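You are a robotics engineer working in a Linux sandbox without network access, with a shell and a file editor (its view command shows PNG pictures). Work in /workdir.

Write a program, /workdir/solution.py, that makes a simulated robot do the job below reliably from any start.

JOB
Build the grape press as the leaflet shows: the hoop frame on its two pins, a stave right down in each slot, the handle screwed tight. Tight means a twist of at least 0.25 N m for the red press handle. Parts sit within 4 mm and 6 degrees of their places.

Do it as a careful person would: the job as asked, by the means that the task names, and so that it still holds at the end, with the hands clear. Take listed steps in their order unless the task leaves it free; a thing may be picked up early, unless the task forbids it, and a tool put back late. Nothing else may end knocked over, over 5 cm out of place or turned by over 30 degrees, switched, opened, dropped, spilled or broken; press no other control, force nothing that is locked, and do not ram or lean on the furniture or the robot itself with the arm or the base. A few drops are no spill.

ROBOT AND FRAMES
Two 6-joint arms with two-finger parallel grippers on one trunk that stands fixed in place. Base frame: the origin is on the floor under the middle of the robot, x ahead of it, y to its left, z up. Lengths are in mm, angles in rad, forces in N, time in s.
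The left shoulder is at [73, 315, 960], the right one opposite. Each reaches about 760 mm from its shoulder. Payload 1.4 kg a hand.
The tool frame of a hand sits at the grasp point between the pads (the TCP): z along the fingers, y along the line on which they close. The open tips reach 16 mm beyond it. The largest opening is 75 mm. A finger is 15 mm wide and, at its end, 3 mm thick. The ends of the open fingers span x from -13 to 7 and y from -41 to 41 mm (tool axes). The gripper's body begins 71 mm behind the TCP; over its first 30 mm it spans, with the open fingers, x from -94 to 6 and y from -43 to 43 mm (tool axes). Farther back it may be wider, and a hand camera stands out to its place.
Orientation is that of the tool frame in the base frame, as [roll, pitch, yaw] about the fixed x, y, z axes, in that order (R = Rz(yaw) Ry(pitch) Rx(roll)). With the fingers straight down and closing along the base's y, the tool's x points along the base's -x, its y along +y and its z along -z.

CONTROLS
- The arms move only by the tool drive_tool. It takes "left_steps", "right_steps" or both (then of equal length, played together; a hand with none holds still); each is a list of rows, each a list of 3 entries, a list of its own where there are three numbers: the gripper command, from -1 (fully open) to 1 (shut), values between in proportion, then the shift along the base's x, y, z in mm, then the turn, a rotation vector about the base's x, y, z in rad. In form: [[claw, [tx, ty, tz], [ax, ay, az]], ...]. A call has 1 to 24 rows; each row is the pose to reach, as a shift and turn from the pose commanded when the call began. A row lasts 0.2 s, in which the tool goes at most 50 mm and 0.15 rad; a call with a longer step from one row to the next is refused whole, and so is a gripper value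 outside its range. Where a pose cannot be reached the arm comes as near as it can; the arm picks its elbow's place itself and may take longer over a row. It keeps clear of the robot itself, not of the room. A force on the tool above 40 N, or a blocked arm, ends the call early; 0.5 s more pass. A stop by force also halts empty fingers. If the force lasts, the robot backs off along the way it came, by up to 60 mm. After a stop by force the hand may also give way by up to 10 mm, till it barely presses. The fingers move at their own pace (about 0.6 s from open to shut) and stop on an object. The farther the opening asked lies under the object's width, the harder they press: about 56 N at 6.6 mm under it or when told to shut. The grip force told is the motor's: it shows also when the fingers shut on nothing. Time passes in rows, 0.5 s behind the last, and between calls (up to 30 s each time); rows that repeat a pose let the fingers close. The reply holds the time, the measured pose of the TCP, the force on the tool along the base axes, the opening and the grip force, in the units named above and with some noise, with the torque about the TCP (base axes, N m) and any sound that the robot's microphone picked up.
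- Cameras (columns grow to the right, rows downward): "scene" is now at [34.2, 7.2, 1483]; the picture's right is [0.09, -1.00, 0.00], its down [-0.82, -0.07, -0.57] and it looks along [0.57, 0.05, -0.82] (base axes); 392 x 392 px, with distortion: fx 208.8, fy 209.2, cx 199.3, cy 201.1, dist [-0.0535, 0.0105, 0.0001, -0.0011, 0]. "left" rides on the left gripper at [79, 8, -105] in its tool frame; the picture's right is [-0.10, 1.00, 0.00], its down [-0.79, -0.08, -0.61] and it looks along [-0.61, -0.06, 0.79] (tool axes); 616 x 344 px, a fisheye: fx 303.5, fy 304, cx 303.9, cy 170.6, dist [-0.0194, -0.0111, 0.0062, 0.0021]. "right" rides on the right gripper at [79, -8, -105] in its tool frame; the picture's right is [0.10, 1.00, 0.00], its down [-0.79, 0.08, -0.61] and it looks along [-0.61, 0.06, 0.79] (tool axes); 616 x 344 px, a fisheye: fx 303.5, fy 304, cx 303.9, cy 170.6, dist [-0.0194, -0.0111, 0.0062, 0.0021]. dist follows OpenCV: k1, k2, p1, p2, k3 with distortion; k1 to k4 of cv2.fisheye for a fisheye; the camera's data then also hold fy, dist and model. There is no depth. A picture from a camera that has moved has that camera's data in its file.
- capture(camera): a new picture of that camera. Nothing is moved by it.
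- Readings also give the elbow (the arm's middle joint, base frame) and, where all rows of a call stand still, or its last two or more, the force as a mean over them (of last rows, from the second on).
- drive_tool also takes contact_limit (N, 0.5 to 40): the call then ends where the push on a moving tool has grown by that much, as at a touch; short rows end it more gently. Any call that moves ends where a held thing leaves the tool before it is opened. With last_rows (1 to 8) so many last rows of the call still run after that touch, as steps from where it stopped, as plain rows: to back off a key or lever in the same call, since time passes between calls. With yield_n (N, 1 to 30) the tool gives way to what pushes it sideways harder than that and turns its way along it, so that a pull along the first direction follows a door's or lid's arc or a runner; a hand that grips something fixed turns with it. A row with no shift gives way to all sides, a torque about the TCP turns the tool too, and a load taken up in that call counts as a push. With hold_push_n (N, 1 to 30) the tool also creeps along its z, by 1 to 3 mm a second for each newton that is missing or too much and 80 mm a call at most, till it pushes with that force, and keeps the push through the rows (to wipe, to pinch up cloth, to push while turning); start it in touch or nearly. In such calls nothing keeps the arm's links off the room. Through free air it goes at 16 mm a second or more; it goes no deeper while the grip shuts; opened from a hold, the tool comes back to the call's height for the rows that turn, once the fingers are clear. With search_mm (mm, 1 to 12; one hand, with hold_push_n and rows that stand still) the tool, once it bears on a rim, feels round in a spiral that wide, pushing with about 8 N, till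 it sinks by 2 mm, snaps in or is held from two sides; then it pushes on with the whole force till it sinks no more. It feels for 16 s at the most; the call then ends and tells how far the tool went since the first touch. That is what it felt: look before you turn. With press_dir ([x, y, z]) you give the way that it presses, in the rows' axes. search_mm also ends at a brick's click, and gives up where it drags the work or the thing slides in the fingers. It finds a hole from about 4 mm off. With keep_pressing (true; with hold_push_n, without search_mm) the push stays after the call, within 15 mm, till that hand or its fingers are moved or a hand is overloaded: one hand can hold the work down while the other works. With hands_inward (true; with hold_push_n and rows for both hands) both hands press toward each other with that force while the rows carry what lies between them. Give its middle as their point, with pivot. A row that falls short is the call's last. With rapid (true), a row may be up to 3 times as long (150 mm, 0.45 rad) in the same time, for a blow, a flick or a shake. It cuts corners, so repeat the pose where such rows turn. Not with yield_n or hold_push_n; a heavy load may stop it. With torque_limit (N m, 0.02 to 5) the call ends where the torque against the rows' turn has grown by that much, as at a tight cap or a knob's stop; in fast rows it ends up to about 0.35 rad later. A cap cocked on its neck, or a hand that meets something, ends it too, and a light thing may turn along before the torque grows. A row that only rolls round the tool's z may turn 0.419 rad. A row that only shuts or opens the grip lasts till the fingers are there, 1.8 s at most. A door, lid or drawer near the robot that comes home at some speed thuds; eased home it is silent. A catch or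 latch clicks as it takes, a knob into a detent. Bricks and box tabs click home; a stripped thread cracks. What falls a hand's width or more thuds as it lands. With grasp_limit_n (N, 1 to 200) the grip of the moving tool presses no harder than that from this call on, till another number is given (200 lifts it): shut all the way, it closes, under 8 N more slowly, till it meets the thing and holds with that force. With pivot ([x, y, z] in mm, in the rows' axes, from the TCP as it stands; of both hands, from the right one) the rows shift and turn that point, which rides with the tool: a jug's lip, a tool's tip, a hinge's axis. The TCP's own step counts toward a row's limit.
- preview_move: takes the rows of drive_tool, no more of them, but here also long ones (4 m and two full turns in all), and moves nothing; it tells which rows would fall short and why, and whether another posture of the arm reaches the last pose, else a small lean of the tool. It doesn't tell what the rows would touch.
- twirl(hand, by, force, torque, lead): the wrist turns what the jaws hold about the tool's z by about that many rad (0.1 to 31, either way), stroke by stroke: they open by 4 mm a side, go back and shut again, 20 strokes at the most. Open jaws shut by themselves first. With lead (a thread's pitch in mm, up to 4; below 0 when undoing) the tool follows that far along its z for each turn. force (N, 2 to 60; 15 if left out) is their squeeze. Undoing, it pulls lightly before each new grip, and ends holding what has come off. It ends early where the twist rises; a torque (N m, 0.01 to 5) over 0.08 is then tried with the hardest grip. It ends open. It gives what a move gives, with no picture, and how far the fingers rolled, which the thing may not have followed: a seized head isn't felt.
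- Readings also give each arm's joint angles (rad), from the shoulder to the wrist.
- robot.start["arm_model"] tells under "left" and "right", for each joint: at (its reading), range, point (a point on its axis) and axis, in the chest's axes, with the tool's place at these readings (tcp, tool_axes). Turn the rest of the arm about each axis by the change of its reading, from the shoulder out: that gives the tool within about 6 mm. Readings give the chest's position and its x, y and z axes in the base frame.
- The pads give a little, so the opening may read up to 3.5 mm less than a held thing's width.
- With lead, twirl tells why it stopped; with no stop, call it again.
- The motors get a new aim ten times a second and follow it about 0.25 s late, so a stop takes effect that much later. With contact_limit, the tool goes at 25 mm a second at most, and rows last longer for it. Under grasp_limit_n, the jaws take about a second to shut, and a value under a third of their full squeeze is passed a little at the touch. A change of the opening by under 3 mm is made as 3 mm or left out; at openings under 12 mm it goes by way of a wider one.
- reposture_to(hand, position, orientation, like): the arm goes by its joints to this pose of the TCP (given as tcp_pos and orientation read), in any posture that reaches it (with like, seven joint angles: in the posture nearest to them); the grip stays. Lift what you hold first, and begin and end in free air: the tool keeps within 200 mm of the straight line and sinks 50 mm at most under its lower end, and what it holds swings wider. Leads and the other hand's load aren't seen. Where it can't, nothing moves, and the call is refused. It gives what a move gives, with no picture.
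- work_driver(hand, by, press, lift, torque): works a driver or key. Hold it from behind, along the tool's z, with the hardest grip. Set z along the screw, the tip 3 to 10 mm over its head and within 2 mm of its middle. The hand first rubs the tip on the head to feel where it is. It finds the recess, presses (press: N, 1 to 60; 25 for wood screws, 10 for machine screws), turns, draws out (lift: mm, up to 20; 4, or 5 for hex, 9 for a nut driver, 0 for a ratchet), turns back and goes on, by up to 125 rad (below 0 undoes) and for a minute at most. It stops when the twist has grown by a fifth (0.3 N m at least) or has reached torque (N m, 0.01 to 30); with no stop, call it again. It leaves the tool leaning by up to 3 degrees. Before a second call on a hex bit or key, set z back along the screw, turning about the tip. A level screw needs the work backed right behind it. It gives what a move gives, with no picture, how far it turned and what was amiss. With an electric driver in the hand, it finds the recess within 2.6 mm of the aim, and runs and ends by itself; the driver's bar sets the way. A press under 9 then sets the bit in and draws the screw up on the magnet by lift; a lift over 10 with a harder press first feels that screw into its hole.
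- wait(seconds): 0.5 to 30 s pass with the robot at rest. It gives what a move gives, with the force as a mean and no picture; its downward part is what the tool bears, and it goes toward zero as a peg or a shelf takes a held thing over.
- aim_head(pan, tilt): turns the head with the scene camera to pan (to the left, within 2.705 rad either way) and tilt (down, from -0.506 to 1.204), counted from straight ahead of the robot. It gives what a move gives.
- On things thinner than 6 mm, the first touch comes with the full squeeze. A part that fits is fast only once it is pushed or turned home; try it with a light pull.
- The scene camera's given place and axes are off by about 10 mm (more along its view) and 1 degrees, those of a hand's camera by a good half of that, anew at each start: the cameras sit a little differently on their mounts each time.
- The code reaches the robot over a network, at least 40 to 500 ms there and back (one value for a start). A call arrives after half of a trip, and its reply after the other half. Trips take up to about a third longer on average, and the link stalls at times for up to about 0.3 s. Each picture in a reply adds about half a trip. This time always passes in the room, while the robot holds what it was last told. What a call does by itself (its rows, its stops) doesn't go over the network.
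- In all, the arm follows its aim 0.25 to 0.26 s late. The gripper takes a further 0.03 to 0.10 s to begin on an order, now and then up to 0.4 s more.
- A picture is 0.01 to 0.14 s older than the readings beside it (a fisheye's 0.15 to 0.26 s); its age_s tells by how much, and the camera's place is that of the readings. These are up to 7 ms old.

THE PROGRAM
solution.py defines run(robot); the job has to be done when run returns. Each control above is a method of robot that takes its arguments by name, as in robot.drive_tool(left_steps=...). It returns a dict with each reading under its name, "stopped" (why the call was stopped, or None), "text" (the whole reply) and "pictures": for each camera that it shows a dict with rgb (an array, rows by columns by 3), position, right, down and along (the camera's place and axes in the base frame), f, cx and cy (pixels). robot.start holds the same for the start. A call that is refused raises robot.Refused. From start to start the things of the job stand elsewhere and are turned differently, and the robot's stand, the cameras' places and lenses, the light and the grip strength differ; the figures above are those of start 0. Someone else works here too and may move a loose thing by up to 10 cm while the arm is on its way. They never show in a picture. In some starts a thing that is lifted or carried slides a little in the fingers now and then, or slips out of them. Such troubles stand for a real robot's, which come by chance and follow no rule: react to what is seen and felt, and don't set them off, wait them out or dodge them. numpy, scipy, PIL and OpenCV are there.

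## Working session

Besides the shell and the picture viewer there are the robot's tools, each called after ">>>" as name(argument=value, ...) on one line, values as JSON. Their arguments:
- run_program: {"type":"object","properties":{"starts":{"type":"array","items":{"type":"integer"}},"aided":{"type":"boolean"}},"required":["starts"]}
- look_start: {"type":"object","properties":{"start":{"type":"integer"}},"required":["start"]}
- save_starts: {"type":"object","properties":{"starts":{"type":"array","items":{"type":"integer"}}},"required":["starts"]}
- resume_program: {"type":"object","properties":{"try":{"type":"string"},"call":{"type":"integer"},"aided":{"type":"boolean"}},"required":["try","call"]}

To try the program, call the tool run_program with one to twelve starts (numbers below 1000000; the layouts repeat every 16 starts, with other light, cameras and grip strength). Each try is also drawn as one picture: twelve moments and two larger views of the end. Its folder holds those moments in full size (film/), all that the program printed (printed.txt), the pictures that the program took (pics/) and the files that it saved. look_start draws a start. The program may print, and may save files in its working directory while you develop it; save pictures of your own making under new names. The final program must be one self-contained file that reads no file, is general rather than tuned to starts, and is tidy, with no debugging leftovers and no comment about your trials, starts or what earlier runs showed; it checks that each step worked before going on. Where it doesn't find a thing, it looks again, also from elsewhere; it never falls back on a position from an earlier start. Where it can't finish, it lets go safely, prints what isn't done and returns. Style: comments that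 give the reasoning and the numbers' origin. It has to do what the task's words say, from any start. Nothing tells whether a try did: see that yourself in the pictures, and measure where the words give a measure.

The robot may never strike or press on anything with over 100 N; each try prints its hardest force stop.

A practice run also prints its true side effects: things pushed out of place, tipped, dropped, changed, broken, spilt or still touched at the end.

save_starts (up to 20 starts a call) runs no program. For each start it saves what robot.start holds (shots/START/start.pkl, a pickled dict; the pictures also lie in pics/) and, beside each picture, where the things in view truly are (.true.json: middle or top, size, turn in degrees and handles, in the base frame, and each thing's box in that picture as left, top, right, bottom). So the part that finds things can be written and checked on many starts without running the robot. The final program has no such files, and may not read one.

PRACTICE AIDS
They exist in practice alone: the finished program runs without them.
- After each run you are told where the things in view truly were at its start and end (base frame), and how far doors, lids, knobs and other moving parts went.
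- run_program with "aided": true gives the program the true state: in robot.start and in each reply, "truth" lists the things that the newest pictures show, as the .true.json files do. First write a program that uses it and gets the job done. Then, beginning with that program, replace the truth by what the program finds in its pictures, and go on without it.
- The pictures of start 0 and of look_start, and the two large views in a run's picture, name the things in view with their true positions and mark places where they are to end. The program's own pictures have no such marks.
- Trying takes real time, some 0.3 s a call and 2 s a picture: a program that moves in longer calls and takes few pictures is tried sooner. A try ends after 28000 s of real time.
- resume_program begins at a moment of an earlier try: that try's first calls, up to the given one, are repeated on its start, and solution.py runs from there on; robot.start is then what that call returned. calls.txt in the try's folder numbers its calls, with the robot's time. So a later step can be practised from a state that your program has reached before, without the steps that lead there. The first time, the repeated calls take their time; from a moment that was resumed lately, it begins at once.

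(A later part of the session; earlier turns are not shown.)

```bash
cd /workdir && cat src/g_hands.py
```

```text
# ----------------------------------------------------------------------------------------------
# Handling the parts
# ----------------------------------------------------------------------------------------------

class Hands:
    """Moving about, looking, taking and putting. One arm works at a time; the other waits aside."""

    def __init__(self, robot):
        self.world = World(robot)
        self.arms, self.parked, self.grip = self.world.arms, set(), None
        self.back = np.inf  # how far ahead the base stood at first: the leaflet stands behind that
        self.vacated = np.zeros(3)  # where the last part was taken from
        self.lost_at = []  # the spot over which a part last slipped out, if one has

    def nearest_arm(self, point):
        return min(self.arms, key=lambda arm: arm.distance(point))

    def other(self, arm):
        return self.arms[1 - self.arms.index(arm)]

    def park(self, arm):
        """Folds the arm to its own side, out of the head camera's view of the job."""
        if arm not in self.parked:
            arm.resync()
            side = np.sign(arm.axis[1])
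            azimuth = side * max(1.25, 1.3 + side * self.world.ahead)
            goal = joints_for(arm.side, pose(tool_axes(azimuth, 0.0), arm.axis + 230.0 * toward(azimuth) + 1020.0 * UP))
            arm.follow(Room(self.world, arm).route(goal, arm.width, pace=45.0))
            self.parked.add(arm)

    def travel(self, arm, T, opening=None, alone=True):
        if alone:
            self.park(self.other(arm))
        self.parked.discard(arm)
        arm.resync()
        if opening is not None and opening < arm.width - 5.0:
            arm.open_to(opening)  # not on the way, where the spindle or a stave may be passing between the fingers
        path = Room(self.world, arm).route(arm.solve(T), max(arm.width, opening or 0.0))
        if opening is not None:
            arm.aim_grip(opening)
        arm.settle(T, path, rounds=1)

    def viewpoints(self, arm, target, distances, tilts=(-0.25, 0.0, 0.2, 0.4, 0.55)):
        """Poses, the best first, from which the arm's camera sees the target between or under the fingers."""
        room, options = Room(self.world, arm, ignore=[idle for idle in self.arms if idle.load is None]), []
        for far, swing, tilt in itertools.product(distances, (0.0, -0.4, 0.4, -0.8, 0.8, -1.4, 1.4), tilts):
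            R = tool_axes(bearing(target - arm.axis) + swing, tilt)
            T = pose(R, target - R @ (CAMERA + far * unit([-0.4, 0.0, 0.9])))
            cost = awkwardness(arm, [T]) + 0.3 * tilt + 0.4 * (tilt < 0.0) + 0.004 * abs(far - distances[0])
            if (cost < np.inf and arm.distance(T[:3, 3]) > 200.0 and T[:3, 3] @ toward(self.world.ahead) < self.back + 100.0
                    and room.gap(T, OPEN) >= room.AMPLE):
                options.append((cost, swing, T))
        options.sort(key=lambda option: option[0])
        swings = [swing for _, swing, _ in options]
        return [T for k, (_, swing, T) in enumerate(options) if swing not in swings[:k]]

    def inspect(self, arm, target, distances=(330.0, 280.0, 400.0)):
        """Goes to one viewpoint after the other, for as long as the caller wants more."""
        for T in self.viewpoints(arm, target, distances):
            self.travel(arm, T, OPEN)
            yield T

    def see(self, arm, part, hanging=0.0):
        """Measures a part from where the arm is, or else from elsewhere."""
        T, covariance = part.local.copy(), self.world.filter.own_doubt(part).copy()
        elsewhere = (looker for looker in (arm, self.other(arm)) for _ in self.inspect(looker, part.middle, (260.0, 330.0)))
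        for looker in itertools.chain([arm], itertools.islice(elsewhere, 3)):
            seen = self.world.look(looker, part, hanging=hanging)[1]
            mistaken = part.kind in ('stave', 'block') and part.match <= WOOD_MATCH
            mistaken |= part.kind == 'block' and abs(part.local[2, 3] - T[2, 3]) > hanging + 6.0  # fitted to the edges of another in the stack
            if part in seen and (part.parent is None or part.parent in seen) and not mistaken:
                return
            if part.parent is not None:
                self.world.put(part, part.parent.T @ T, part.parent, covariance)
        if part.kind == 'stave':
            self.world.forget(part)
        raise Setback(f'the {part.kind} is not to be seen where it should be')

    def expect(self, part, place, turn=0.0):
        """Notes a part as lying in its place, with the doubt of one that has just been let go."""
        self.world.put(part, spun(pose_of(place), turn), place.parent, doubt(1.0, 0.0, 0.0, 3.0) if place.parent is None else doubt(0.6, 2.0, 1.0, 3.0))

    def placed(self, kind, place):
        """The part that is in the place, or None."""
        apart = {part: np.abs(part.local[:3, 3] - place.local[:3, 3]) for part in self.world.all(kind) if part.parent is place.parent}
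        return next((part for part, d in apart.items() if max(d[:2]) < 15.0 and (kind != 'block' or d[2] < 9.0)), None)

    def sight(self, arm, part):
        """Looks at a part that is about to be touched. Returns how far it is from where it was thought to be."""
        kind, was = part.kind, apply(inv(arm.T) @ part.T, part.shape.box)
        self.world.filter.widen(part, doubt(1.0, 0.0, 0.0, 1.0))
        seen = self.world.look(arm, part)[1]
        there = part in seen or (part.parent in seen and part.seen < ENOUGH_POINTS)
        if not there:
            self.world.sure.discard(part)
            self.see(arm, part)
        if part.kind != kind:
            raise Setback(f'the {part.name} does not lie as it seemed to')
        return np.linalg.norm(apply(inv(arm.T) @ part.T, part.shape.box) - was, axis=1).max() if there else np.inf

    def take(self, part, place):
        """Takes the part with a grip that suits its place, and lifts it. Returns the Grip, or None if none suits."""
        world = self.world
        for _ in range(4):
            grip = choose_grip(world, self.arms, part, place)
            if grip is None:
                return None
            arm = grip.arm

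            def tool(lift):
                return shifted(spun(part.T, grip.turn) @ grip.G, lift * UP)

            self.travel(arm, tool(55.0), grip.hold.opening)
            if self.sight(arm, part) > 25.0:
                continue
            over = part.shape.box[1, 2] - grip.hold.tips + 9.0
            arm.settle(tool(over), arm.line(tool(over), 15.0), rounds=1)
            if self.sight(arm, part) < 10.0:
                break
        else:
            raise Setback(f'the {part.kind} does not stay put')
        arm.settle(tool(over))
        if arm.slide(-over * UP, 9.0, insist=2.0)[2] < -6.0:
            arm.slide(over * UP)
            raise Setback(f'the fingers came down on the {part.kind}')
        arm.open_to(0.0)
        if not -5.0 < arm.width - grip.hold.width < 3.0:
            arm.open_to(grip.hold.opening)
            arm.slide(over * UP)
            if part.kind == 'frame' and part.parent is None:  # the fingers may have met another side than they were meant to
                world.unturned.add(part)
            raise Setback(f'the fingers missed the {part.kind}')
        # The pads centre and square the part; along them it stays as it stood.
        slip = step_between(np.eye(4), inv(arm.T) @ spun(part.T, grip.turn) @ grip.G) * [1, 0, 1, 0, 1, 0]
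        held = moved(np.eye(4), slip) @ inv(grip.G)
        # A part that is taken out of the press again must come all the way up.
        lift = 55.0 if part.parent is not place.parent or part.parent is None else max(pose_of(place)[2, 3] + place.entry - part.at[2], 20.0)
        arm.load, self.grip, self.vacated = part, grip, part.at
        world.put(part, arm.T @ held, arm, doubt_in_fingers(part, held, 1.0, 0.025, 0.01))
        arm.slide(lift * UP)
        self.check_load(arm)
        return grip

    def check_load(self, arm):
        """Looks, and measures how the load sits in the fingers. Returns what was seen."""
        part = arm.load
        seen = self.world.look(arm, part)[1]
        if part not in seen:
            raise Setback(f'the {part.kind} is not in the fingers as it was')
        return seen

    @staticmethod
    def tool_over(grip, place, lift):
        return shifted(spun(pose_of(place), grip.place_turn), lift * UP) @ place.tipped @ inv(grip.arm.load.local)

    def post_watcher(self, arm):
        """Has the other arm look from the side at the foot of the arm's load. Returns it, or None if it has no such view."""
        watcher, foot, options = self.other(arm), arm.load.at, []
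        for T in self.viewpoints(watcher, foot, (390.0, 450.0, 520.0), (0.4, 0.55, 0.7, 0.85)):
            way = bearing(foot - apply(T, CAMERA))
            if np.sign(arm.axis[1]) * wrap(way - bearing(foot - arm.axis)) > 0.6:  # on its own side of the forearm
                # It sees best what goes across its view, and a load swings across the line on which the fingers close.
                options.append((0.15 * len(options) - abs(toward(way) @ arm.T[:3, 1]), T))
        for _, T in sorted(options, key=lambda option: option[0]):
            with contextlib.suppress(Setback):
                self.travel(watcher, T, OPEN, alone=False)
                return watcher
        return None

    def bring_over(self, grip, place, watcher, offset=(0.0, 0.0, 0.0)):
        """Holds the load truly over its place, but for the offset."""
        arm = grip.arm
        for _ in range(3):
            self.check_load(arm)
            if watcher is not None:
                self.world.look(watcher, arm.load)
            T = shifted(self.tool_over(grip, place, place.entry), offset)
            far = np.linalg.norm(step_between(arm.T, T) * [1, 1, 1, 100, 100, 100])
            if far > 40.0:
                self.travel(arm, T, alone=False)
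            else:
                arm.settle(T, arm.line(T, 12.0) if far > 8.0 else ())
            if far < 4.0:
                break

    def enter(self, grip, place, depth):
        """Carries the load over and lowers it by the depth. Where it meets a rim or glances off, it comes up and is
        aimed anew, with the other arm watching. Returns that arm, if it does."""
        arm, part, watcher = grip.arm, grip.arm.load, None
        stave = part.kind == 'stave'
        # Beyond a lean of 28 degrees, a hand's camera sees neither a tall load's foot nor what is under it.
        blind = part.kind in ('stave', 'frame') and place.parent is not None and -grip.G[2, 2] < np.cos(np.radians(28))
        over = self.tool_over(grip, place, place.entry)
        # A load goes no higher than its way needs, for from high up it would bounce off the table. A stave topples from any height.
        if place.parent is not None and not stave:
            arm.follow(Room(self.world, arm).low_stretch(arm.solve(over), arm.width), hold=0)
        self.travel(arm, over)
        # The looks are good to about 1 mm, which is also a slot's play; later tries feel round the aim.
        for tries, (x, y) in enumerate([(0, 0), (0, 0), (0, -1.5), (0, 1.5), (-1.5, 0), (1.5, 0), (0, -3), (0, 3)]):
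            if watcher is None and (tries or blind):
                watcher = self.post_watcher(arm)
            self.bring_over(grip, place, watcher, pose_of(place)[:3, :3] @ [x, y, 0.0])
            short = arm.slide(-depth * UP, 6.0, insist=1.0)
            if stave:  # turned by 3 degrees, it jams in the slot's mouth
                short = arm.wiggle(part.at)
            astray = stave and np.hypot(*short[:2]) > 3.5
            if stave and watcher is not None and part in self.world.look(watcher, part)[1]:
                astray = np.hypot(*(part.at - pose_of(place)[:3, 3])[:2]) > 6.0  # beside the hoop, it is 13 mm off
            if short[2] > -8.0 and not astray:
                return watcher
            arm.slide(depth * UP)
        raise Setback(f'the {part.kind} does not go in')

    def find_pins(self, grip, place, watcher):
        """Gets the frame onto its pins. Held from one side, it may bind on them, and then sinks when it is wiggled or
        let go. Where it stays higher than that, it comes up, is aimed anew and turned a little."""
        arm = grip.arm
        for turn, binding in ((0.0, 9.0), (0.04, 13.0), (-0.04, 13.0), (0.0, 13.0), (0.0, 16.0)):
            if arm.wiggle(place.parent.at)[2] > -binding:
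                return
            arm.slide(40.0 * UP)
            self.bring_over(grip._replace(place_turn=grip.place_turn + turn), place._replace(entry=40.0), watcher)
            arm.slide(-40.0 * UP, 6.0, insist=1.0)
        raise Setback('the frame does not go on its pins')

    def put(self, grip, place):
        """Lowers the load into its place as far as the hand has room, and lets go."""
        arm = grip.arm
        watcher = self.enter(grip, place, 26.0)
        room, release = Room(self.world, arm), place.slack
        for lift in np.arange(place.slack, -0.1, -2.0):
            poses = [self.tool_over(grip, place, lift - down) for down in (0.0, 4.0)]
            if awkwardness(arm, poses) == np.inf or min(room.gap(T, grip.hold.opening) for T in poses) < 2.5:
                break
            release = lift
        with contextlib.suppress(Setback):  # the load is guided by now, and what becomes of it will be seen
            arm.slide((release + 26.0 - place.entry) * UP, 10.0, insist=2.0)
        if arm.load.kind == 'frame' and place.parent is not None:
            self.find_pins(grip, place, watcher)
        self.let_go(grip, place)

    def let_go(self, grip, place):
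        arm, part = grip.arm, grip.arm.load
        clear = max(self.tool_over(grip, place, max(place.entry, 45.0))[2, 3], pose_of(place)[2, 3] + part.shape.box[1, 2] + 35.0)
        arm.load = None
        self.expect(part, place, grip.place_turn)
        arm.follow([arm.aim])
        arm.open_to(min(grip.hold.opening, grip.hold.width + place.play))
        arm.rise(clear - arm.pose_at(arm.aim)[2, 3])
        self.see(arm, part, hanging=place.entry - 10.0)

    def touch(self, part, options, width, ignore=()):
        """Puts the fingertips on the part in the best of the options, which a function gives by what is known
        then (see choose_touch). Returns the arm and its shift; or None if there is no way."""
        for _ in range(4):
            chosen, planned = choose_touch(self.world, options(), width, ignore), part.T
            if chosen is None:
                return None
            arm, T, shift = chosen
            self.travel(arm, shifted(T, 45.0 * UP), width)
            if self.sight(arm, part) < 20.0:
                T = shifted(T, apply(part.T @ inv(planned), T[:3, 3]) - T[:3, 3] + 45.0 * UP)
                arm.settle(T, rounds=2)
                arm.slide(-45.0 * UP, 10.0, insist=2.0)
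                return arm, shift
        raise Setback(f'the {part.kind} does not stay put')

    def lift_off(self, arm, part, gone, turn_doubt):
< truncated lines 271-303 >
...f part.kind == 'stave':
            return self.free_pockets(arms)
        rows, chosen = self.free_places(part, shunned), []
        # An arm works best at about 430 mm from its axis, with the fingers heading away from that; or across, to swing a stave up.
        best = bearing((rows[:, :2] - arms[0].axis[:2]).T) + np.pi / 2 * (part.kind == 'lying stave')
        headings = rows[:, 2] - best + np.array([[hold.heading] for hold in HOLDS[part.kind]])
        far = 430.0 if part.kind in (part.name, 'lying stave') else 355.0  # only nearer can the fingers lean back to tip a part over
        off = (np.max([np.abs(arm.distance(rows) - far) for arm in arms], 0)
               + 100.0 * np.abs(wrap(headings, np.pi)).min(0) * (ALIKE[part.name] is BOTH_WAYS))
        for x, y, yaw in rows[np.argsort(off)]:
            if len(chosen) < 30 and all(np.hypot(x - a, y - b) + 60.0 * abs(wrap(yaw - c, np.pi)) > 40.0 for a, b, c in chosen):
                chosen.append((x, y, yaw))
        return [Place(None, upright(x, y, TABLE_Z, yaw), 30.0, 0.0, ALIKE[part.kind]) for x, y, yaw in chosen]

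    def set_aside(self, part, place, shunned=()):
        """Lays the part where it can be taken anew for the place. Returns whether there was such a spot."""
        world, goal = self.world, part.T if place is None else pose_of(place)
        takers = sorted((arm for arm in self.arms if choose_grip(world, [arm], part, None)), key=lambda arm: arm.distance(goal[:3, 3]))
        for giver in sorted(self.arms, key=lambda arm: arm.distance(goal[:3, 3])) if takers else ():
            for between in self.spare_places(part, [giver, takers[0]], shunned):
                grip = self.take(part, between) if choose_grip(world, [giver], part, place, where=pose_of(between)) else None
                if grip is not None:
                    self.put(grip, between)
                    return True
        return False

    def clear_around(self, part):
        """Lays aside the nearest other part that may keep a hand from this one. Returns whether it did."""
        inward = unit((self.nearest_arm(part.at).axis - part.at)[:2])
        needed = hull([part.footprint() + along * inward + 50.0 * toward(a)[:2] for along in (0.0, 110.0) for a in yaws(45, 360)])
        others = [other for other in self.world.standing() if other is not part and other.kind in HOLDS
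                  and depth_in(needed[:, None] - other.footprint(), np.zeros(2)) > 0.0]
        return any(self.set_aside(other, None, [needed]) for other in sorted(others, key=lambda other: np.linalg.norm(other.at - part.at)))

    def drag(self, part):
        """Draws a small part nearer with shut fingers. Returns whether there was a way."""
        def options():
            outward = bearing(part.at - self.nearest_arm(part.at).axis)
            shifts = np.array([-far * toward(outward + swing) for far in (75.0, 50.0, 25.0) for swing in np.arange(-1.2, 1.3, 0.3)])
            costs = shifts @ toward(outward) / 60.0 + 2.0 * (np.linalg.norm(shifts, axis=1) < 30.0)  # the shortest is for tight spots
            for other, hit in in_the_way(self.world, part, shifts).items():
                costs[hit] += 1.5 if other.kind in SMALL else np.inf  # small parts are just nudged along
            return [(costs[k] + cost, T, shifts[k]) for k in np.argsort(costs)[:8] if costs[k] < np.inf
                    for cost, T in drag_poses(part, outward, shifts[k])]

        touched = self.touch(part, options, 0.0, ignore=[part]) if part.kind in SMALL else None
        if touched is None:
            return False
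        arm, shift = touched
        start, began = arm.pose_at(arm.aim), arm.at
        # The tips press down with 4 N, and lead by the 2 N at which such a part then slides.
        press, pull = (wrench_of(force, start[:3, :3] @ TIPS) for force in (-4.0 * UP, 2.2 * unit(shift)))
        with contextlib.suppress(Setback):  # if the part sticks, what has been gained is kept
            arm.follow([arm.aim] * 3, press, hold=0)
            arm.follow([arm.aim, *arm.line(shifted(start, shift), 8.0)], press + pull)
        arm.follow([arm.solve(shifted(start, (arm.at - began) * [1, 1, 0]))], hold=0)
        self.lift_off(arm, part, arm.at - began, 25.0)
        return True

    def pull(self, base, goal):
        """Pinches a wall on that side of the base, and slides the base to the goal. Returns whether there was a way."""
        def options():
            shift = (goal - base.at) * [1, 1, 0]
            # Held off its line of travel, the base would swing round.
            offs = [abs(wrap(np.arctan2(hold.y, hold.x) + base.yaw - bearing(shift))) for hold in WALLS]
            # Pads that sit askew on the wall creep off it, so they are trusted for a short way only.
            short = shift * min(1.0, 50.0 / np.linalg.norm(shift))
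            return [(1.5 * off + 0.3 * tilt + 2.0 * abs(sideways), base.T @ tool_on(hold, tilt, sideways), short if sideways else shift)
                    for hold, off in zip(WALLS, offs) if off < 0.5 for tilt in TILTS[:7] for sideways in (0.0, -0.15, 0.15, -0.3, 0.3)]

        touched = self.touch(base, options, 19.0)
        if touched is None:
            return False
        arm, shift = touched
        way, began, rest = unit(shift), arm.at, np.inf
        arm.open_to(0.0)
        with contextlib.suppress(Setback):  # if the base sticks, what has been gained is kept
            while 1.0 < arm.width < 12.0:
                # The base slides at about 17 N, which stretch the arm by 6 mm. Asked for 26 N, the tool creeps 4 mm a row.
                before, rest = rest, (began + shift - arm.at) @ way + 6.0
                if not 6.0 < rest < before - 2.0:
                    break
                if before == np.inf:
                    arm.follow([arm.aim] * 3, wrench_of(10.0 * way - 2.0 * UP), hold=0)
                arm.drive(np.zeros((int(np.clip(rest / 4.0, 3, 14)), 6)), hold_push_n=26.0, press_dir=way.tolist())
        arm.resync()
        gone = arm.at - began
        arm.open_to(19.0)
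        self.world.unturned.add(base)
        self.lift_off(arm, base, gone, 8.0)
        return True

    def fetch(self, parts, place):
        """Takes one of the parts with a grip that suits the place. If there is none, they or their neighbours are first moved."""
        # Beyond 680 mm the arm is nearly straight, and too unsure to grip.
        for _ in range(3):
            if self.nearest_arm(parts[0].at).distance(parts[0].at) < 680.0 or not self.drag(parts[0]):
                break
        for _ in range(9):
            for part in parts:
                grip = self.take(part, place)
                if grip is not None:
                    return grip
            stuck = [part for part in parts if not choose_grip(self.world, self.arms, part, None)]
            if any(self.set_aside(part, place) for part in parts) or any(map(self.drag, stuck)) or any(map(self.clear_around, stuck)):
                continue
            if parts[0].kind != 'block' or len(place.turns) > 2:
                break
            # Fingers lean only along a block, so a place across the arm may be out of reach. It goes on askew, to be turned later.
            place = place._replace(turns=np.r_[BOTH_WAYS - 0.35, BOTH_WAYS + 0.35])
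        for part in stuck:  # they may have been seen wrongly, and will be sought anew
            self.world.forget(part)
        raise Setback(f'no grip gets a {parts[0].kind} to its place')

    def stand_up(self, stave):
        """Takes a stave that lies on the table, and stands it in the rack."""
        world, tipped = self.world, inv(SHAPES['stave'].resting(FELLED))
        free = [place._replace(tipped=tipped) for place in self.free_pockets([self.nearest_arm(stave.at)])]
        place = next((place for place in free if choose_grip(world, self.arms, stave, place)), free[-1])
        grip = self.fetch([stave], place)
        stave.kind, stave.shape, held = 'stave', SHAPES['stave'], stave.local @ inv(tipped)
        world.put(stave, grip.arm.T @ held, grip.arm, doubt_in_fingers(stave, held, 1.0, 0.025, 0.01))
        self.put(grip._replace(G=tipped @ grip.G), place._replace(tipped=np.eye(4)))

    def tip_over(self, part):
        """Tips the collar or the handle from its head to its side, or from there to its foot. The hand can't swing that far
        over the table, but they fall the rest of the way from 54 and 43 degrees on."""
        tipped = part.shape.resting(rot_y(-np.radians(72 if part.kind.startswith('upturned') else 60)))
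        spots = [place._replace(turns=ALIKE[part.name], tipped=tipped, slack=2.0)  # a finger may be as low as the part's foot
                 for place in self.spare_places(part, [self.nearest_arm(part.at)])]
        # Best is a spot that it can be tipped onto from where it lies; else one that suits once it has been laid there.
        place = next((place for laid in (False, True) for place in spots
                      if choose_grip(self.world, self.arms, part, place, pose_of(place) if laid else None)), spots[0])
        self.put(self.fetch([part], place), place)

    def search(self):
        """Goes on looking till every part has been found, and has been confirmed from near."""
        world, world.ghosts = self.world, []
        lookouts = [(arm, arm.axis + far * toward(world.ahead + swing) + TABLE_Z * UP)
                    for arm in self.arms for far in (290.0, 520.0) for swing in (0.0, -0.6, 0.6, -1.2, 1.2)]
        lookouts += [(self.nearest_arm(spot), spot) for spot in self.lost_at]
        for _ in range(30):
            body = next((body for body in world.standing() if body not in world.sure), None)
            # What is missing is likely near where it fell, or else near the small parts, which are laid out together.
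            near = np.mean(self.lost_at or [other.at for other in world.bodies if other.kind in SMALL] or [np.zeros(3)], 0)
            lookouts.sort(key=lambda lookout: np.linalg.norm(lookout[1] - near) + 1e4 * (depth_in(world.table(), lookout[1]) < -80.0))
            if body is not None:
                self.confirm(body)
            elif world.missing() and lookouts:
                arm, target = lookouts.pop(0)
                for _ in itertools.islice(self.inspect(arm, target, (400.0, 330.0, 470.0)), 1):
                    world.discover(world.look(arm)[0])
                    world.discover(world.survey_view())  # the arm no longer hides from the head what it did
            else:
                break
        world.lenient = bool(world.missing())
        if world.missing():
            raise Setback(f'not to be found: {", ".join(world.missing())}')

    def seek_staves(self, places):
        """Looks whether staves that have been lost stand in some of the places."""
        world, holder = self.world, places[0].parent
        arm = self.nearest_arm(holder.at)
        viewpoints = itertools.islice(self.inspect(arm, holder.at + 80.0 * UP), 4)
        while len(world.all('stave')) < len(POCKETS) and next(viewpoints, None) is not None:
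            view = world.look(arm)[0]
            for place in places:
                if self.placed('stave', place) is None:
                    stave = Body('stave', SHAPES['stave'], np.eye(4))
                    self.expect(stave, place)
                    if world.try_fit(view, [stave])[0] < WOOD_MATCH + 0.05 or stave.seen < 50:
                        world.forget(stave)

    def confirm(self, body):
        """Looks at a body from near, and forgets it unless it is seen. From afar, the leaflet's drawings pass for parts."""
        world, seen = self.world, False
        for arm in sorted(self.arms, key=lambda arm: arm.distance(body.at)):
            for _ in itertools.islice(self.inspect(arm, body.middle, (330.0, 400.0, 470.0, 550.0)), 2):
                view, found = world.look(arm)
                world.discover(view)
                seen |= body in found
                if body in world.sure:
                    return
        if seen or any(rider in world.sure for rider in world.group(body)):
            world.sure.add(body)
        else:
            world.forget(body)
            world.ghosts.append(body)

    def put_back(self, arm):
        """Puts the load in a spare place."""
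        part, room = arm.load, Room(self.world, arm, ignore=self.arms)
        for place in self.spare_places(part, [arm]):
            cost, turn = best_turn(room, pose_of(place), place.turns, inv(part.local), (0.0, place.entry), self.grip.hold.opening)
            if cost < np.inf:
                return self.put(self.grip._replace(place_turn=turn), place)

    def set_down(self, arm):
        """The last resort: lowers the load, however it sits in the fingers, till it bears on a free spot of the table."""
        part, spots, room = arm.load, self.free_places(arm.load), Room(self.world, arm, ignore=self.arms)
        off = np.abs(arm.distance(spots) - 430.0) + 0.3 * np.linalg.norm(spots[:, :2] - part.at[:2], axis=1)
        lowest = apply(part.T, part.shape.points)[:, 2].min()
        for x, y, _ in spots[np.argsort(off + 500.0 * np.abs(wrap(spots[:, 2] - part.yaw, np.pi)))]:
            over, near, down = (shifted(arm.T, [x - part.at[0], y - part.at[1], TABLE_Z + lift - lowest]) for lift in (50.0, 15.0, 0.0))
            if awkwardness(arm, [down, over]) < np.inf and room.gap(near, arm.width) > 3.0:
                break
        else:
            return
        self.travel(arm, over)
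        with contextlib.suppress(Setback):  # stopped on the way down, the load bears already
            arm.slide(-52.0 * UP, 6.0)
        arm.resync()
        arm.load = None
        self.world.dropped.add(part.name)
        self.world.put(part, upright(x, y, TABLE_Z, part.yaw), None, doubt(3.0, 0.0, 0.0, 5.0))
        arm.open_to(self.grip.hold.opening)
        arm.rise(60.0)

    def lift_clear(self, arm):
        arm.resync()
        part = arm.load
        if part is not None and arm.width < 4.0:  # it has slipped out
            self.world.forget(part)
            self.world.dropped.add(part.name)
            self.lost_at = [np.r_[part.at[:2], TABLE_Z]]
            arm.load = part = None
        if part is None and arm.claw == 1.0 and arm.width > 4.0:
            arm.open_to(arm.width + 12.0)
        lowest = arm.at[2] - 16.0 if part is None else apply(part.T, part.shape.points)[:, 2].min()
        arm.rise(np.clip(TABLE_Z + SPINDLE_TOP + 10.0 - lowest, 0.0, 45.0 if part is None else 160.0))

    def free_hand(self, arm):
        """After a setback: lifts the hand clear, and puts down what it still holds."""
        self.lift_clear(arm)
        for put_down in (self.put_back, self.set_down):
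            try:
                if arm.load is not None:
                    put_down(arm)
            except Setback:
                self.lift_clear(arm)
        if arm.load is not None:
            raise Setback(f'there is no place for the {arm.load.kind} in the {arm.side} hand')
```

```bash
cd /workdir && sed -n 268,305p src/g_hands.py; cat src/h_job.py
```

```text
        raise Setback(f'the {part.kind} does not stay put')

    def lift_off(self, arm, part, gone, turn_doubt):
        """Lifts the fingertips from a part that they have drawn about that far, and looks where it has got to."""
        self.world.put(part, shifted(part.T, gone * [1, 1, 0]), None, doubt(12.0, 0.0, 0.0, turn_doubt))
        arm.rise(55.0)
        self.see(arm, part)


class Mover(Hands):
    """Finding things, and getting them within reach."""

    def __init__(self, robot):
        super().__init__(robot)
        self.top = None  # the outline within which things may be put

    def free_places(self, part, shunned=()):
        """Rows of x, y and yaw at which the part can lie on the table, clear of other things and the shunned outlines."""
        grid, rows = np.mgrid[-200.0:800.0:15.0, -900.0:900.0:15.0].reshape(2, -1).T, []
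        own = np.linalg.norm(grid - (part.at if part.parent is None else self.vacated)[:2], axis=1) < 16.0
        grid = grid[(depth_in(self.top, grid) > 20.0) & (own | (grid @ toward(self.world.ahead)[:2] < self.back))]
        for yaw in yaws(20, 180) if ALIKE[part.name] is BOTH_WAYS else (0.0,):
            outline = turned(hull(np.concatenate(part.shape.corners)), yaw)
            spots = grid[depth_in(self.top, grid[:, None] + outline).min(1) > 8.0]
            for taken in [*shunned] + [other.footprint() for other in self.world.standing() if other is not part]:
                spots = spots[depth_in(taken[:, None] - outline, spots) < -15.0]
            rows.append(np.c_[spots, np.full(len(spots), yaw)])
        return np.concatenate(rows)

    def free_pockets(self, arms):
        free = [place for place in pockets(self.world.one('rack')) if self.placed('stave', place) is None]
        return sorted(free, key=lambda place: max(arm.distance(pose_of(place)[:3, 3]) for arm in arms))

    def spare_places(self, part, arms, shunned=()):
        """Some unlike places, the handiest for the arms first, at which to leave the part for a while."""
        if part.kind == 'stave':
            return self.free_pockets(arms)
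        rows, chosen = self.free_places(part, shunned), []


# ----------------------------------------------------------------------------------------------
# The job
# ----------------------------------------------------------------------------------------------

BLOCKS = [(86.0, 0.0), (104.0, np.pi / 2), (122.0, 0.0)]  # heights and yaws: each part lies on the one before, the blocks crosswise
HANDLE_Z = 162.0  # the top of the collar
# Where a fingertip presses on a part that isn't down: how far from its middle, and how high.
PRESS_AT = {'strainer': (24.0, 3.4), 'board': (28.0, 15.4), 'block': (20.0, 18.0), 'collar': (13.0, 22.0), 'frame': (74.0, FRAME_TOP)}
# The job allows 4 mm and 6 degrees. Parts are put right from the first of these figures on, and refused beyond the second;
# a block that the staves or the handle keep the fingers from, beyond the third.
HIGH, ASKEW = (3.0, 4.0), (0.055, 0.075, np.radians(6.0))
CRANK = np.array([-2.0, 0.0, 2.0])  # the spot of the shut fingers that bears on the handle's rod; nearer the tips they ride over it
CRANK_AT = 42.0  # from the spindle: between the hub and the ball


def misfit(part, place):
    """By how much a part stands higher than its place, leans, and is turned."""
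    off = inv(place.local) @ part.local
    return off[2, 3], np.linalg.norm(off[:2, 2]), wrap(bearing(off[:3, 0]), np.pi)


class Job(Mover):
    """The leaflet's steps."""

    def __init__(self, robot):
        super().__init__(robot)
        self.setbacks = 0  # in the present step

    @property
    def base(self):
        return self.world.one('base')

    def survey(self):
        """Finds all parts with the head's camera, and sets each arm's camera right against them."""
        world = self.world
        for arm in self.arms:
            self.park(arm)
        world.discover(world.survey_view())
        for base, arm in itertools.product(world.all('base'), self.arms):
            self.back = base.at @ toward(world.ahead) + 20.0
            for _ in self.inspect(arm, base.at + 40.0 * UP, (380.0, 450.0, 520.0)):
                view, seen = world.look(arm, base)
                if base in seen:
                    world.discover(view)
                    break
        self.search()
        self.back = self.base.at @ toward(world.ahead) + 20.0
        self.top = np.concatenate([hull(world.table(surely=True))] + [body.footprint() for body in world.standing()])

    def best_shift(self):
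        """Where to slide the base, and the small parts that lie in that way.

        The arm that takes the staves must reach all slots, which it does well up to 500 mm from the spindle and
        hardly at 560. The other parts can be handed over if their arm is too far, but that takes time."""
        world, base = self.world, self.base
        shifts = np.r_[np.zeros((1, 3)), np.mgrid[-240.0:240.0:12.0, -240.0:240.0:12.0, 0:1].reshape(3, -1).T]
        spots, far = base.at + shifts, np.linalg.norm(shifts, axis=1)
        stave_arm = self.nearest_arm(world.one('rack').at)
        parts_arm = self.nearest_arm(np.mean([body.at for body in world.standing() if body.kind in SMALL], 0))
        cost = (2.0 * (np.maximum(stave_arm.distance(spots) - 485.0, 0.0) / 50.0) ** 2 + 1.2 * ramp(parts_arm.distance(spots), 505.0, 600.0)
                + 0.2 * (far > 0.0) + 0.002 * far)
        cost[(depth_in(self.top, spots) < PAN_RADIUS) & (far > 0.0)] = np.inf  # its feet stand under the rim
        hits = in_the_way(world, base, shifts, 20.0)
        best = np.argmin(cost + sum(np.where(hit, 0.25 if other.kind in SMALL else np.inf, 0.0) for other, hit in hits.items()))
        return shifts[best], [other for other, hit in hits.items() if hit[best]]

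    def bring_base(self):
        base, short_pulls = self.base, 0
        for _ in range(10):
            shift, blockers = self.best_shift()
            # A pull is good to about 15 mm, so short ones pay only at the end of the reach, and only twice.
            if np.linalg.norm(shift) < (25.0 if self.nearest_arm(base.at).distance(base.at) < 525.0 or short_pulls == 2 else 10.0):
                return
            short_pulls += np.linalg.norm(shift) < 25.0 and not blockers
            if blockers:
                swept = hull([base.footprint() + along * shift[:2] + 16.0 * toward(a)[:2] for along in (0, 1) for a in yaws(90, 360)])
                if not (any(self.set_aside(part, None, [swept]) for part in blockers) or any(map(self.drag, blockers))):
                    raise Setback(f'there is no room for the {blockers[0].kind} that is in the way of the base')
            elif not self.pull(base, base.at + shift):
                raise Setback('the base cannot be pulled nearer')

    def loose(self, kind):
        return [part for part in self.world.all(kind) if part.parent is not self.base]

    def set_upright(self, kind):
        """Gets the parts of the kind that have fallen over on their feet again."""
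        for _ in range(6):
            fallen = [part for part in self.loose(kind) if part.kind != kind]
            if not fallen:
                return
            (self.stand_up if kind == 'stave' else self.tip_over)(fallen[0])
        raise Setback(f'the {kind} does not stay upright')

    def install(self, kind, place, order):
        """Brings a part of the kind to the place, unless one is there, and sees to it that it sits right."""
        if self.placed(kind, place) is None:
            if not self.loose(kind):
                raise Setback(f'no {kind} is to be found')
            self.set_upright(kind)
            for body in [self.base] + self.loose(kind):
                if body in self.world.unturned:
                    self.see(self.nearest_arm(body.at), body)
            parts = sorted(self.loose(kind), key=order)
            first = self.setbacks // 2 % len(parts)  # after two setbacks another is tried, which also clears the view of this one
            self.put(self.fetch(parts[first:] + parts[:first], place), place)
        self.put_right(self.placed(kind, place), place)

    def put_right(self, part, place):
        """Presses down or puts in anew a part that doesn't sit right."""
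        if part not in self.world.sure:
            self.expect(part, place, wrap(part.yaw - bearing(pose_of(place)[:3, 0])))
            self.see(self.nearest_arm(part.at), part, hanging=place.entry - 10.0)
        for tries in range(6):
            high, tilt, _ = misfit(part, place)
            if high < HIGH[tries > 0] and tilt < (0.035 if part.kind == 'frame' else 0.07):  # the wide frame leans least
                return
            if tries % 3 < 2:
                self.press_down(part, place)
            elif (grip := self.take(part, place)) is not None:
                self.put(grip, place)
        raise Setback(f'the {part.kind} does not sit right')

    def press_down(self, part, place):
        def options():
            inward = [bearing(arm.axis - part.at) for arm in self.arms]
            if part.kind == 'stave':
                points = [apply(part.T, [0.0, 0.0, STAVE_LENGTH])]
            else:
                points = [apply(part.T, PRESS_AT[part.kind][0] * toward(angle) + PRESS_AT[part.kind][1] * UP) for angle in yaws(180, 360)]
            return [(tilt, tips_at(point, angle + np.pi + swing, tilt), np.zeros(3))
                    for point in points for angle in inward for swing in (0.0, -0.6, 0.6) for tilt in TILTS[:9]]

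        touched = self.touch(part, options, 0.0, ignore=[part])
        if touched is None:
            raise Setback(f'the {part.kind} stands too high and is out of reach')
        arm = touched[0]
        for force in (3.0, 6.0):
            arm.follow([arm.solve(arm.T)] * 3, wrench_of(-force * UP, arm.T[:3, :3] @ TIPS))
        arm.follow([arm.solve(arm.T)] * 2)
        arm.slide(45.0 * UP)
        self.expect(part, place, wrap(part.yaw - bearing(pose_of(place)[:3, 0])))
        self.see(arm, part, hanging=place.entry - 10.0)

    def square(self, place):
        """Turns the block that is in the place about the spindle, by its end. Returns whether there was a way."""
        block, holds = self.placed('block', place), [Hold(0.0, x, 0.0, 10.0, 34.0, 45.0) for x in (-30.0, -35.0, -24.0, 29.0)]
        off = misfit(block, place)[2]
        rest = off - np.clip(off, -0.06, 0.06)  # that much the closing fingers take out by themselves
        touched = self.touch(self.base, lambda: [(0.5 * tilt, spun(pose_of(place), turn + rest) @ tool_on(hold, tilt), np.zeros(3))
                                                 for hold in holds for turn in BOTH_WAYS for tilt in TILTS[:-2]], holds[0].opening)
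        if touched is None:
            return False
        arm = touched[0]
        arm.open_to(holds[0].width - 2.0)
        with contextlib.suppress(Setback):  # at the end of the reach, what has been gained is kept
            if rest:
                arm.swing(self.base.at, -rest)
        arm.open_to(holds[0].opening)
        for carried_along in self.world.all('block'):
            if carried_along.parent is self.base and carried_along.at[2] > block.at[2]:
                self.world.put(carried_along, spun(carried_along.T, -off), self.base, doubt(0.6, 0.5, 0.3, 5.0))
        self.expect(block, place)
        arm.rise(SPINDLE_TOP - 15.0 - place.local[2, 3])
        return True

    def on_spindle(self, kind, z, yaw=0.0):
        entry = SPINDLE_TOP + 10.0 - z
        return Place(self.base, upright(0.0, 0.0, z, yaw), entry, min(66.0, entry - 30.0), ALIKE[kind])

    def stack(self, kind, z, yaw=0.0):
        # The part nearest to the base is most in the way.
        self.install(kind, self.on_spindle(kind, z, yaw), lambda part: np.linalg.norm(part.at - self.base.at))

    def turn_of(self, place):
        """Looks by how much the block in the place has been turned out of it."""
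        block, arm = self.placed('block', place), self.nearest_arm(self.base.at)
        self.world.put(block, spun(pose_of(place), misfit(block, place)[2]), self.base, doubt(0.6, 0.5, 0.3, 5.0))
        try:
            self.see(arm, block)
        except Setback:
            self.world.unturned.add(block)
            self.see(arm, block)
        return misfit(block, place)[2]

    def line_up(self, count):
        """Sees that so many blocks lie in line. Fingers pass close by them, and whatever turns one may turn the others."""
        places = [self.on_spindle('block', z, yaw) for z, yaw in BLOCKS[:count]]
        walled_in = not self.loose('stave')
        suspect = not walled_in
        for tries in range(8):
            offs = [0.0] + [self.turn_of(place) for place in places[:0:-1]][::-1]  # from the top down, for each hides the next
            # Walled in by the staves, the lowest shows only when well out of line. It is then sought only if the middle one has turned.
            suspect = suspect or abs(offs[1]) > ASKEW[1]
            if suspect:
                with contextlib.suppress(Setback):
                    offs[0] = self.turn_of(places[0])
            # The top block has the narrower limit, since the handle may yet turn it by 2 degrees.
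            askew = [k for k, off in enumerate(offs) if abs(off) > ASKEW[tries > 0 or k < 2]]
            for k in askew:
                if self.square(places[k]):
                    break
                # The fingers get down to a lower block only past a top block that is turned alike.
                if abs(offs[k]) > ASKEW[1 + walled_in]:
                    self.square(places[-1]._replace(local=spun(places[-1].local, offs[k])))
                    break
            else:
                return
        raise Setback('the blocks do not stay in line')

    def set_block(self, k):
        self.stack('block', *BLOCKS[k])
        self.line_up(k + 1)

    def seat_frame(self):
        self.world.unturned.add(self.base)  # the pins leave little room for an error in its yaw
        place = Place(self.base, upright(0.0, 0.0, PAN_FLOOR), SPINDLE_TOP + 11.0 - PAN_FLOOR, 0.0, BOTH_WAYS, 5.5)
        self.install('frame', place, id)
        # On its pins the frame has the base's yaw, and shows it far better than the spout does.
        riders = {part: part.T for part in self.world.bodies if part.parent is self.base}
        self.base.place(spun(self.base.T, misfit(self.world.one('frame'), place)[2]))
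        for part, T in riders.items():
            part.place(T, self.base)

    def set_stave(self, slot):
        # The staves nearest to the base are kept for last: only they may be within reach of both arms.
        self.install('stave', slots(self.base)[slot], lambda part: -np.linalg.norm(part.at - self.base.at))

    def start_handle(self):
        """Sets the handle on the spindle's tip and turns it on, pressing lightly, as far as the wrist goes."""
        place = Place(self.base, upright(0.0, 0.0, HANDLE_Z), SPINDLE_TOP + 10.0 - HANDLE_Z, 10.0, ANY_WAY)
        if self.placed('handle', place) is not None:
            return
        self.set_upright('handle')
        grip = self.fetch([self.world.one('handle')], place)
        arm, room = grip.arm, Room(self.world, grip.arm)

        def cost(turn):
            poses = [self.tool_over(grip._replace(place_turn=turn), place, lift) for lift in (8.0, place.entry)]
            return awkwardness(arm, poses) if room.gap(poses[0], grip.hold.opening) > 3.0 else np.inf

        limit = cost(grip.place_turn) + 0.7
        last, first = (list(itertools.takewhile(lambda turn: cost(turn) <= limit, grip.place_turn + way * yaws(5, 65)))[-1] for way in (-1, 1))
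        self.enter(grip._replace(place_turn=first), place, 20.0)  # it comes to rest on the thread after 16 mm
        on = shifted(arm.pose_at(arm.aim), -arm.shortfall()[2] * UP)
        about = upright(*self.base.at)
        with contextlib.suppress(Setback):  # once on the thread, it must not be lifted again
            arm.follow([arm.aim] + [arm.solve(spun(about, -turn) @ inv(about) @ on) for turn in np.arange(0.0, first - last, 0.075)], wrench_of(-3.0 * UP))
            arm.follow([arm.aim])
        here = upright(0.0, 0.0, arm.load.at[2] - TABLE_Z, arm.load.yaw - self.base.yaw)
        self.let_go(grip._replace(place_turn=0.0), place._replace(local=here, entry=0.0))

    def crank_pose(self, arm, angle, z, tilt):
        R = tool_axes(bearing(self.base.at - arm.axis), tilt)
        return pose(R, self.base.at + CRANK_AT * toward(angle) + (z + HANDLE_ARM_Z) * UP - R @ CRANK)

    def crank_angle(self, arm):
        return bearing(apply(arm.T, CRANK) - self.base.at)

    def engage(self):
        """Lowers shut fingers midway between the rods, behind the one that runs away from the arm or to its left.
        Returns the arm, the fingers' angle about the spindle and their tilt."""
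        handle, arm = self.world.one('handle'), self.nearest_arm(self.base.at)
        if handle in self.world.unturned:
            self.see(arm, handle)
        z, heading, room = handle.local[2, 3], bearing(self.base.at - arm.axis), Room(self.world, arm, ignore=[handle, *self.arms])
        # At about 40 degrees the hand's body passes over the hub, and its camera over the staves.
        for tilt in np.radians([40, 35, 45, 30, 50, 25]):
            circle = [self.crank_pose(arm, angle, HANDLE_Z, tilt) for angle in yaws(30, 360)]
            if awkwardness(arm, circle) < 1.0 and min(room.gap(T, 0.0) for T in circle) > 3.0:
                break
        else:
            raise Setback('the fingers cannot go round the spindle')
        angle = heading + 0.2 + (handle.yaw - heading - 0.2) % np.pi + np.pi / 2
        self.travel(arm, self.crank_pose(arm, angle, z + 45.0, tilt), 0.0)
        if arm.slide(-45.0 * UP, insist=2.0)[2] < -5.0:
            arm.slide(45.0 * UP)
            self.world.unturned.add(handle)
            raise Setback('the fingers came down on the handle')
        return arm, angle, tilt

    def engaged(self, arm, z):
        """Whether the fingers are still on the circle on which they bear on a rod of the handle at the height z."""
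        spot = apply(arm.T, CRANK) - self.base.at
        return abs(np.hypot(*spot[:2]) - CRANK_AT) < 10.0 and spot[2] - z - HANDLE_ARM_Z < 7.5

    def disengage(self, arm, tilt):
        handle, angle = self.world.one('handle'), self.crank_angle(arm)
        z = handle.local[2, 3]
        arm.follow([arm.solve(self.crank_pose(arm, angle + back, z, tilt)) for back in (0.0, 0.0, 0.2, 0.4)])
        arm.slide(45.0 * UP)
        self.world.unturned.add(handle)
        self.see(arm, handle)

    def follow_handle(self, arm, z):
        """The rod lies about 0.35 rad ahead of the middle of the fingers that push it."""
        handle = self.world.one('handle')
        self.world.put(handle, upright(*self.base.at[:2], TABLE_Z + z, self.crank_angle(arm) - 0.35), self.base, doubt(0.5, 2.5, 0.7, 12.0))

    def run_down(self):
        """Cranks the handle round with the fingers till it stalls on the collar. The thread's pitch is 2 mm."""
        handle = self.world.one('handle')
        arm, angle, tilt = self.engage()
        heading, z = bearing(self.base.at - arm.axis), handle.local[2, 3]
        for eighth in range(1, 8 * 10):
            angles, z = angle - np.pi / 16 * np.arange(1, 5), max(z - 0.25, HANDLE_Z)
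            # 2 N turn the free handle. Pulled toward the arm, the leaning fingers would ride up without a push down.
            forces = [2.0 * toward(a - np.pi / 2) for a in angles]
            arm.follow([arm.solve(self.crank_pose(arm, a, z, tilt)) for a in angles],
                       np.array([wrench_of(f + np.tan(tilt) * min(f @ toward(heading), 0.0) * UP) for f in forces]))
            angle = angles[-1]
            stalled = wrap(self.crank_angle(arm) - angle) > 0.45  # running free, they lag by 0.15 at most
            if stalled or eighth % 8 == 0:
                self.follow_handle(arm, z)
            if stalled:
                break
            if eighth % 8 == 0:
                self.world.look(arm, handle)
                z = handle.local[2, 3]
        self.disengage(arm, tilt)
        if not stalled or abs(handle.local[2, 3] - HANDLE_Z) > 2.5:
            raise Setback('the handle has not come down on the collar')

    def tighten(self):
        """Pushes the rod with 12 N at 42 mm: twice the twist that is asked for, and too little to slide the base."""
        handle = self.world.one('handle')
        arm, angle, tilt = self.engage()
        angles = angle - np.linspace(0.0, np.pi / 2 - 0.35, 9)
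        arm.follow([arm.solve(self.crank_pose(arm, a, HANDLE_Z, tilt)) for a in angles])
        angle = angles[-1]
        forces, before = [3.0, 6.0, 8.0, 10.0, 11.0, 12.0, 12.0, 12.0], np.nan
        while forces and self.engaged(arm, HANDLE_Z):
            force = forces.pop(0)
            arm.follow([arm.solve(self.crank_pose(arm, angle, HANDLE_Z, tilt))] * 2, wrench_of(force * toward(angle - 0.35 - np.pi / 2)))
            before, angle = angle, self.crank_angle(arm)
        held = self.engaged(arm, HANDLE_Z) and abs(wrap(angle - before)) < 0.08
        self.follow_handle(arm, HANDLE_Z)
        self.disengage(arm, tilt)
        if not held or abs(handle.local[2, 3] - HANDLE_Z) > 2.5:
            raise Setback('the handle did not stand up to the push')

    def screw_tight(self):
        self.run_down()
        self.tighten()

    def check_top_block(self):
        """Only looks, for under the tight handle a block can't be turned without force."""
        if abs(self.turn_of(self.on_spindle('block', *BLOCKS[-1]))) > ASKEW[2]:
            raise Setback('the top block has turned under the handle')

    def steps(self):
        in_line = ('blocks in line', self.line_up, (3,))
        return ([('survey', self.survey, ()), ('base', self.bring_base, ()),
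                 ('strainer', self.stack, ('strainer', 34.0)), ('board', self.stack, ('board', 56.0))]
                + [(f'block {k + 1}', self.set_block, (k,)) for k in range(3)]
                + [('frame', self.seat_frame, ()), in_line]
                + [(f'stave {k + 1}', self.set_stave, (k,)) for k in range(12)]
                + [in_line, ('collar', self.stack, ('collar', 140.0)), in_line]
                + [('handle', self.start_handle, ()), ('handle tight', self.screw_tight, ()), ('top block in line', self.check_top_block, ())])

    def withdraw(self):
        for arm in self.arms:
            if arm not in self.parked:
                self.free_hand(arm)
        for arm in self.arms:
            self.park(arm)

    def recover(self):
        """Frees the hands, and finds anew what is not where it was."""
        world, world.wanted = self.world, LOOSE
        self.withdraw()
        view, seen = world.look(None)
        world.sure -= {body for body in world.standing() if body not in seen}
        world.discover(view)
        self.search()
        self.seek_staves(pockets(world.one('rack')))
        self.seek_staves(slots(self.base))
        if not self.loose('stave'):  # one that has fallen on the table is best seen and reached when the rack is empty
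            world.wanted = LOOSE + ('stave',) * len(POCKETS)
            world.discover(view)
            self.search()

    def attempt(self, name, step, arguments):
        """Does a step, with a fresh start after each setback. Returns whether it is done."""
        for setbacks, lean in enumerate(LEANS):
            self.setbacks, self.world.lean = setbacks, lean
            try:
                if setbacks and self.top is not None:
                    self.recover()
                step(*arguments)
                return True
            except Exception as trouble:  # foreseen or not, the safe way on is to put down, look and begin anew
                print(f'{name}: {trouble}')
        return False


def run(robot):
    job = Job(robot)
    steps = job.steps()
    left = [name for name, _, _ in itertools.dropwhile(lambda step: job.attempt(*step), steps)]
    try:
        job.withdraw()
    except Setback as setback:
        print(f'withdrawing: {setback}')
    print('Not done: ' + ', '.join(left) if left else 'The press is built.')
```

```bash
cd /workdir && cut -c1-150 runs/102_start394/calls.txt | sed -n 80,150p; ls runs/102_start394/pics | grep png | tr '\n' ' '; cat dev/pv.py; cat dev/b.sh
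```

```text
80 187.9 s drive_tool
81 188.1 s capture
82 194.4 s drive_tool
83 194.6 s capture
84 197.9 s drive_tool
85 202.9 s drive_tool
86 203.1 s capture
87 203.9 s capture
88 209.7 s drive_tool
89 209.8 s capture
90 212.9 s drive_tool
91 218.3 s drive_tool
92 218.5 s capture
93 221.3 s drive_tool
94 221.5 s capture
95 223.7 s drive_tool
96 225.1 s drive_tool
97 226.9 s drive_tool
98 228.7 s drive_tool
99 228.9 s capture
100 230.4 s drive_tool
101 233.7 s drive_tool
102 237.0 s drive_tool
103 237.1 s capture
104 239.8 s drive_tool
105 241.6 s drive_tool
106 242.5 s drive_tool
107 244.8 s drive_tool
108 245.9 s drive_tool
109 247.1 s drive_tool
110 249.4 s drive_tool
111 249.5 s capture
112 251.3 s capture
113 254.8 s drive_tool
114 260.1 s drive_tool
115 260.3 s capture
116 262.5 s drive_tool
117 264.4 s drive_tool
118 266.2 s drive_tool
119 267.5 s drive_tool
120 270.6 s drive_tool
121 271.5 s drive_tool
122 273.3 s drive_tool
123 273.4 s capture
124 279.3 s drive_tool
125 279.5 s capture
126 282.3 s drive_tool
127 282.5 s capture
128 284.5 s drive_tool
129 286.3 s drive_tool
130 288.2 s drive_tool
131 289.0 s reposture_to
132 290.9 s drive_tool
133 292.3 s drive_tool
134 293.2 s drive_tool
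135 294.4 s drive_tool
136 296.3 s drive_tool
137 300.0 s drive_tool
138 303.4 s drive_tool
139 303.6 s capture
140 308.7 s drive_tool
141 312.8 s drive_tool
142 312.9 s capture
143 315.8 s drive_tool
144 315.9 s capture
145 318.0 s drive_tool
146 319.8 s drive_tool
147 321.3 s drive_tool
148 322.1 s drive_tool
149 323.4 s drive_tool
150 325.3 s drive_tool
000_left.png 000_right.png 000_scene.png 008_scene.png 012_left.png 019_right.png 026_left.png 043_left.png 051_right.png 054_right.png 060_right.png 065_right.png 073_right.png 076_right.png 082_right.png 084_right.png 090_right.png 095_right.png 104_right.png 106_right.png 110_right.png 111_right.png 114_right.png 117_right.png 120_right.png 125_right.png 130_right.png 139_right.png 140_right.png 143_right.png 152_right.png 155_right.png 157_right.png 170_scene.png 173_right.png 175_right.png 185_scene.png 188_right.png 190_right.png 199_scene.png 202_right.png 204_right.png 213_scene.png 216_right.png 218_right.png 227_scene.png 230_right.png 232_right.png 241_scene.png 244_right.png 246_right.png 255_scene.png 258_right.png 260_right.png # python dev/pv.py RUN c0 c1 [step] [scale] [cols]: pictures of a run between two call numbers -> dev/m.png
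import sys,glob,cv2,numpy as np
r='/workdir/runs/'+sys.argv[1]; c0,c1=int(sys.argv[2]),int(sys.argv[3])
step=int(sys.argv[4]) if len(sys.argv)>4 else 1
sc=float(sys.argv[5]) if len(sys.argv)>5 else .75
cols=int(sys.argv[6]) if len(sys.argv)>6 else 6
calls=[l.split() for l in open(r+'/calls.txt')]
caps=[(int(c[0]),float(c[1])) for c in calls if c[3].startswith(('capture','aim_head'))]
fs=sorted(glob.glob(r+'/pics/*.png'),key=lambda f:int(f.split('/')[-1].split('_')[0]))[3:]
if len(caps)!=len(fs): caps=[(int(c[0]),float(c[1])) for c in calls if c[3].startswith('capture')]
print(len(caps),len(fs))
ims=[]
for c,f in [(c,f) for c,f in zip(caps,fs) if c0<=c[0]<=c1][::step]:
    im=cv2.imread(f)
    im=cv2.resize(im[20:357],(400,344)) if 'scene' in f else im[::-1,::-1][:,110:510]
    im=(255*(im/255.)**.7).astype(np.uint8)
    im=cv2.resize(im,None,fx=sc,fy=sc,interpolation=cv2.INTER_AREA if sc<1 else cv2.INTER_CUBIC)
    cv2.putText(im,f"c{c[0]} {f.split('/')[-1][:-4]}",(4,16),0,.55,(0,255,255),2)
    ims.append(im)
while len(ims)%cols: ims.append(ims[0]*0)
cv2.imwrite('/workdir/dev/m.png',np.vstack([np.hstack(ims[i:i+cols]) for i in range(0,len(ims),cols)]))
#!/bin/bash
# dev build: dev/b.sh "args of dev_run" [extra code on stdin with -]
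cd /workdir; { cat src/*.py dev/hooks.py | sed "s/^        if merits\[best\] < /        DEV['merits'] = '%.2f vs %.2f' % (merits[best], np.max(merits * others))\n&/"; [ "$2" = "-" ] && cat; echo "def run(robot): dev_run(robot, $1)"; } > solution.py; python -c "import ast;ast.parse(open('/workdir/solution.py').read())"
```

```bash
cd /workdir && python dev/pv.py 102_start394 0 175 1 0.62 7
```

```text
51 51
```

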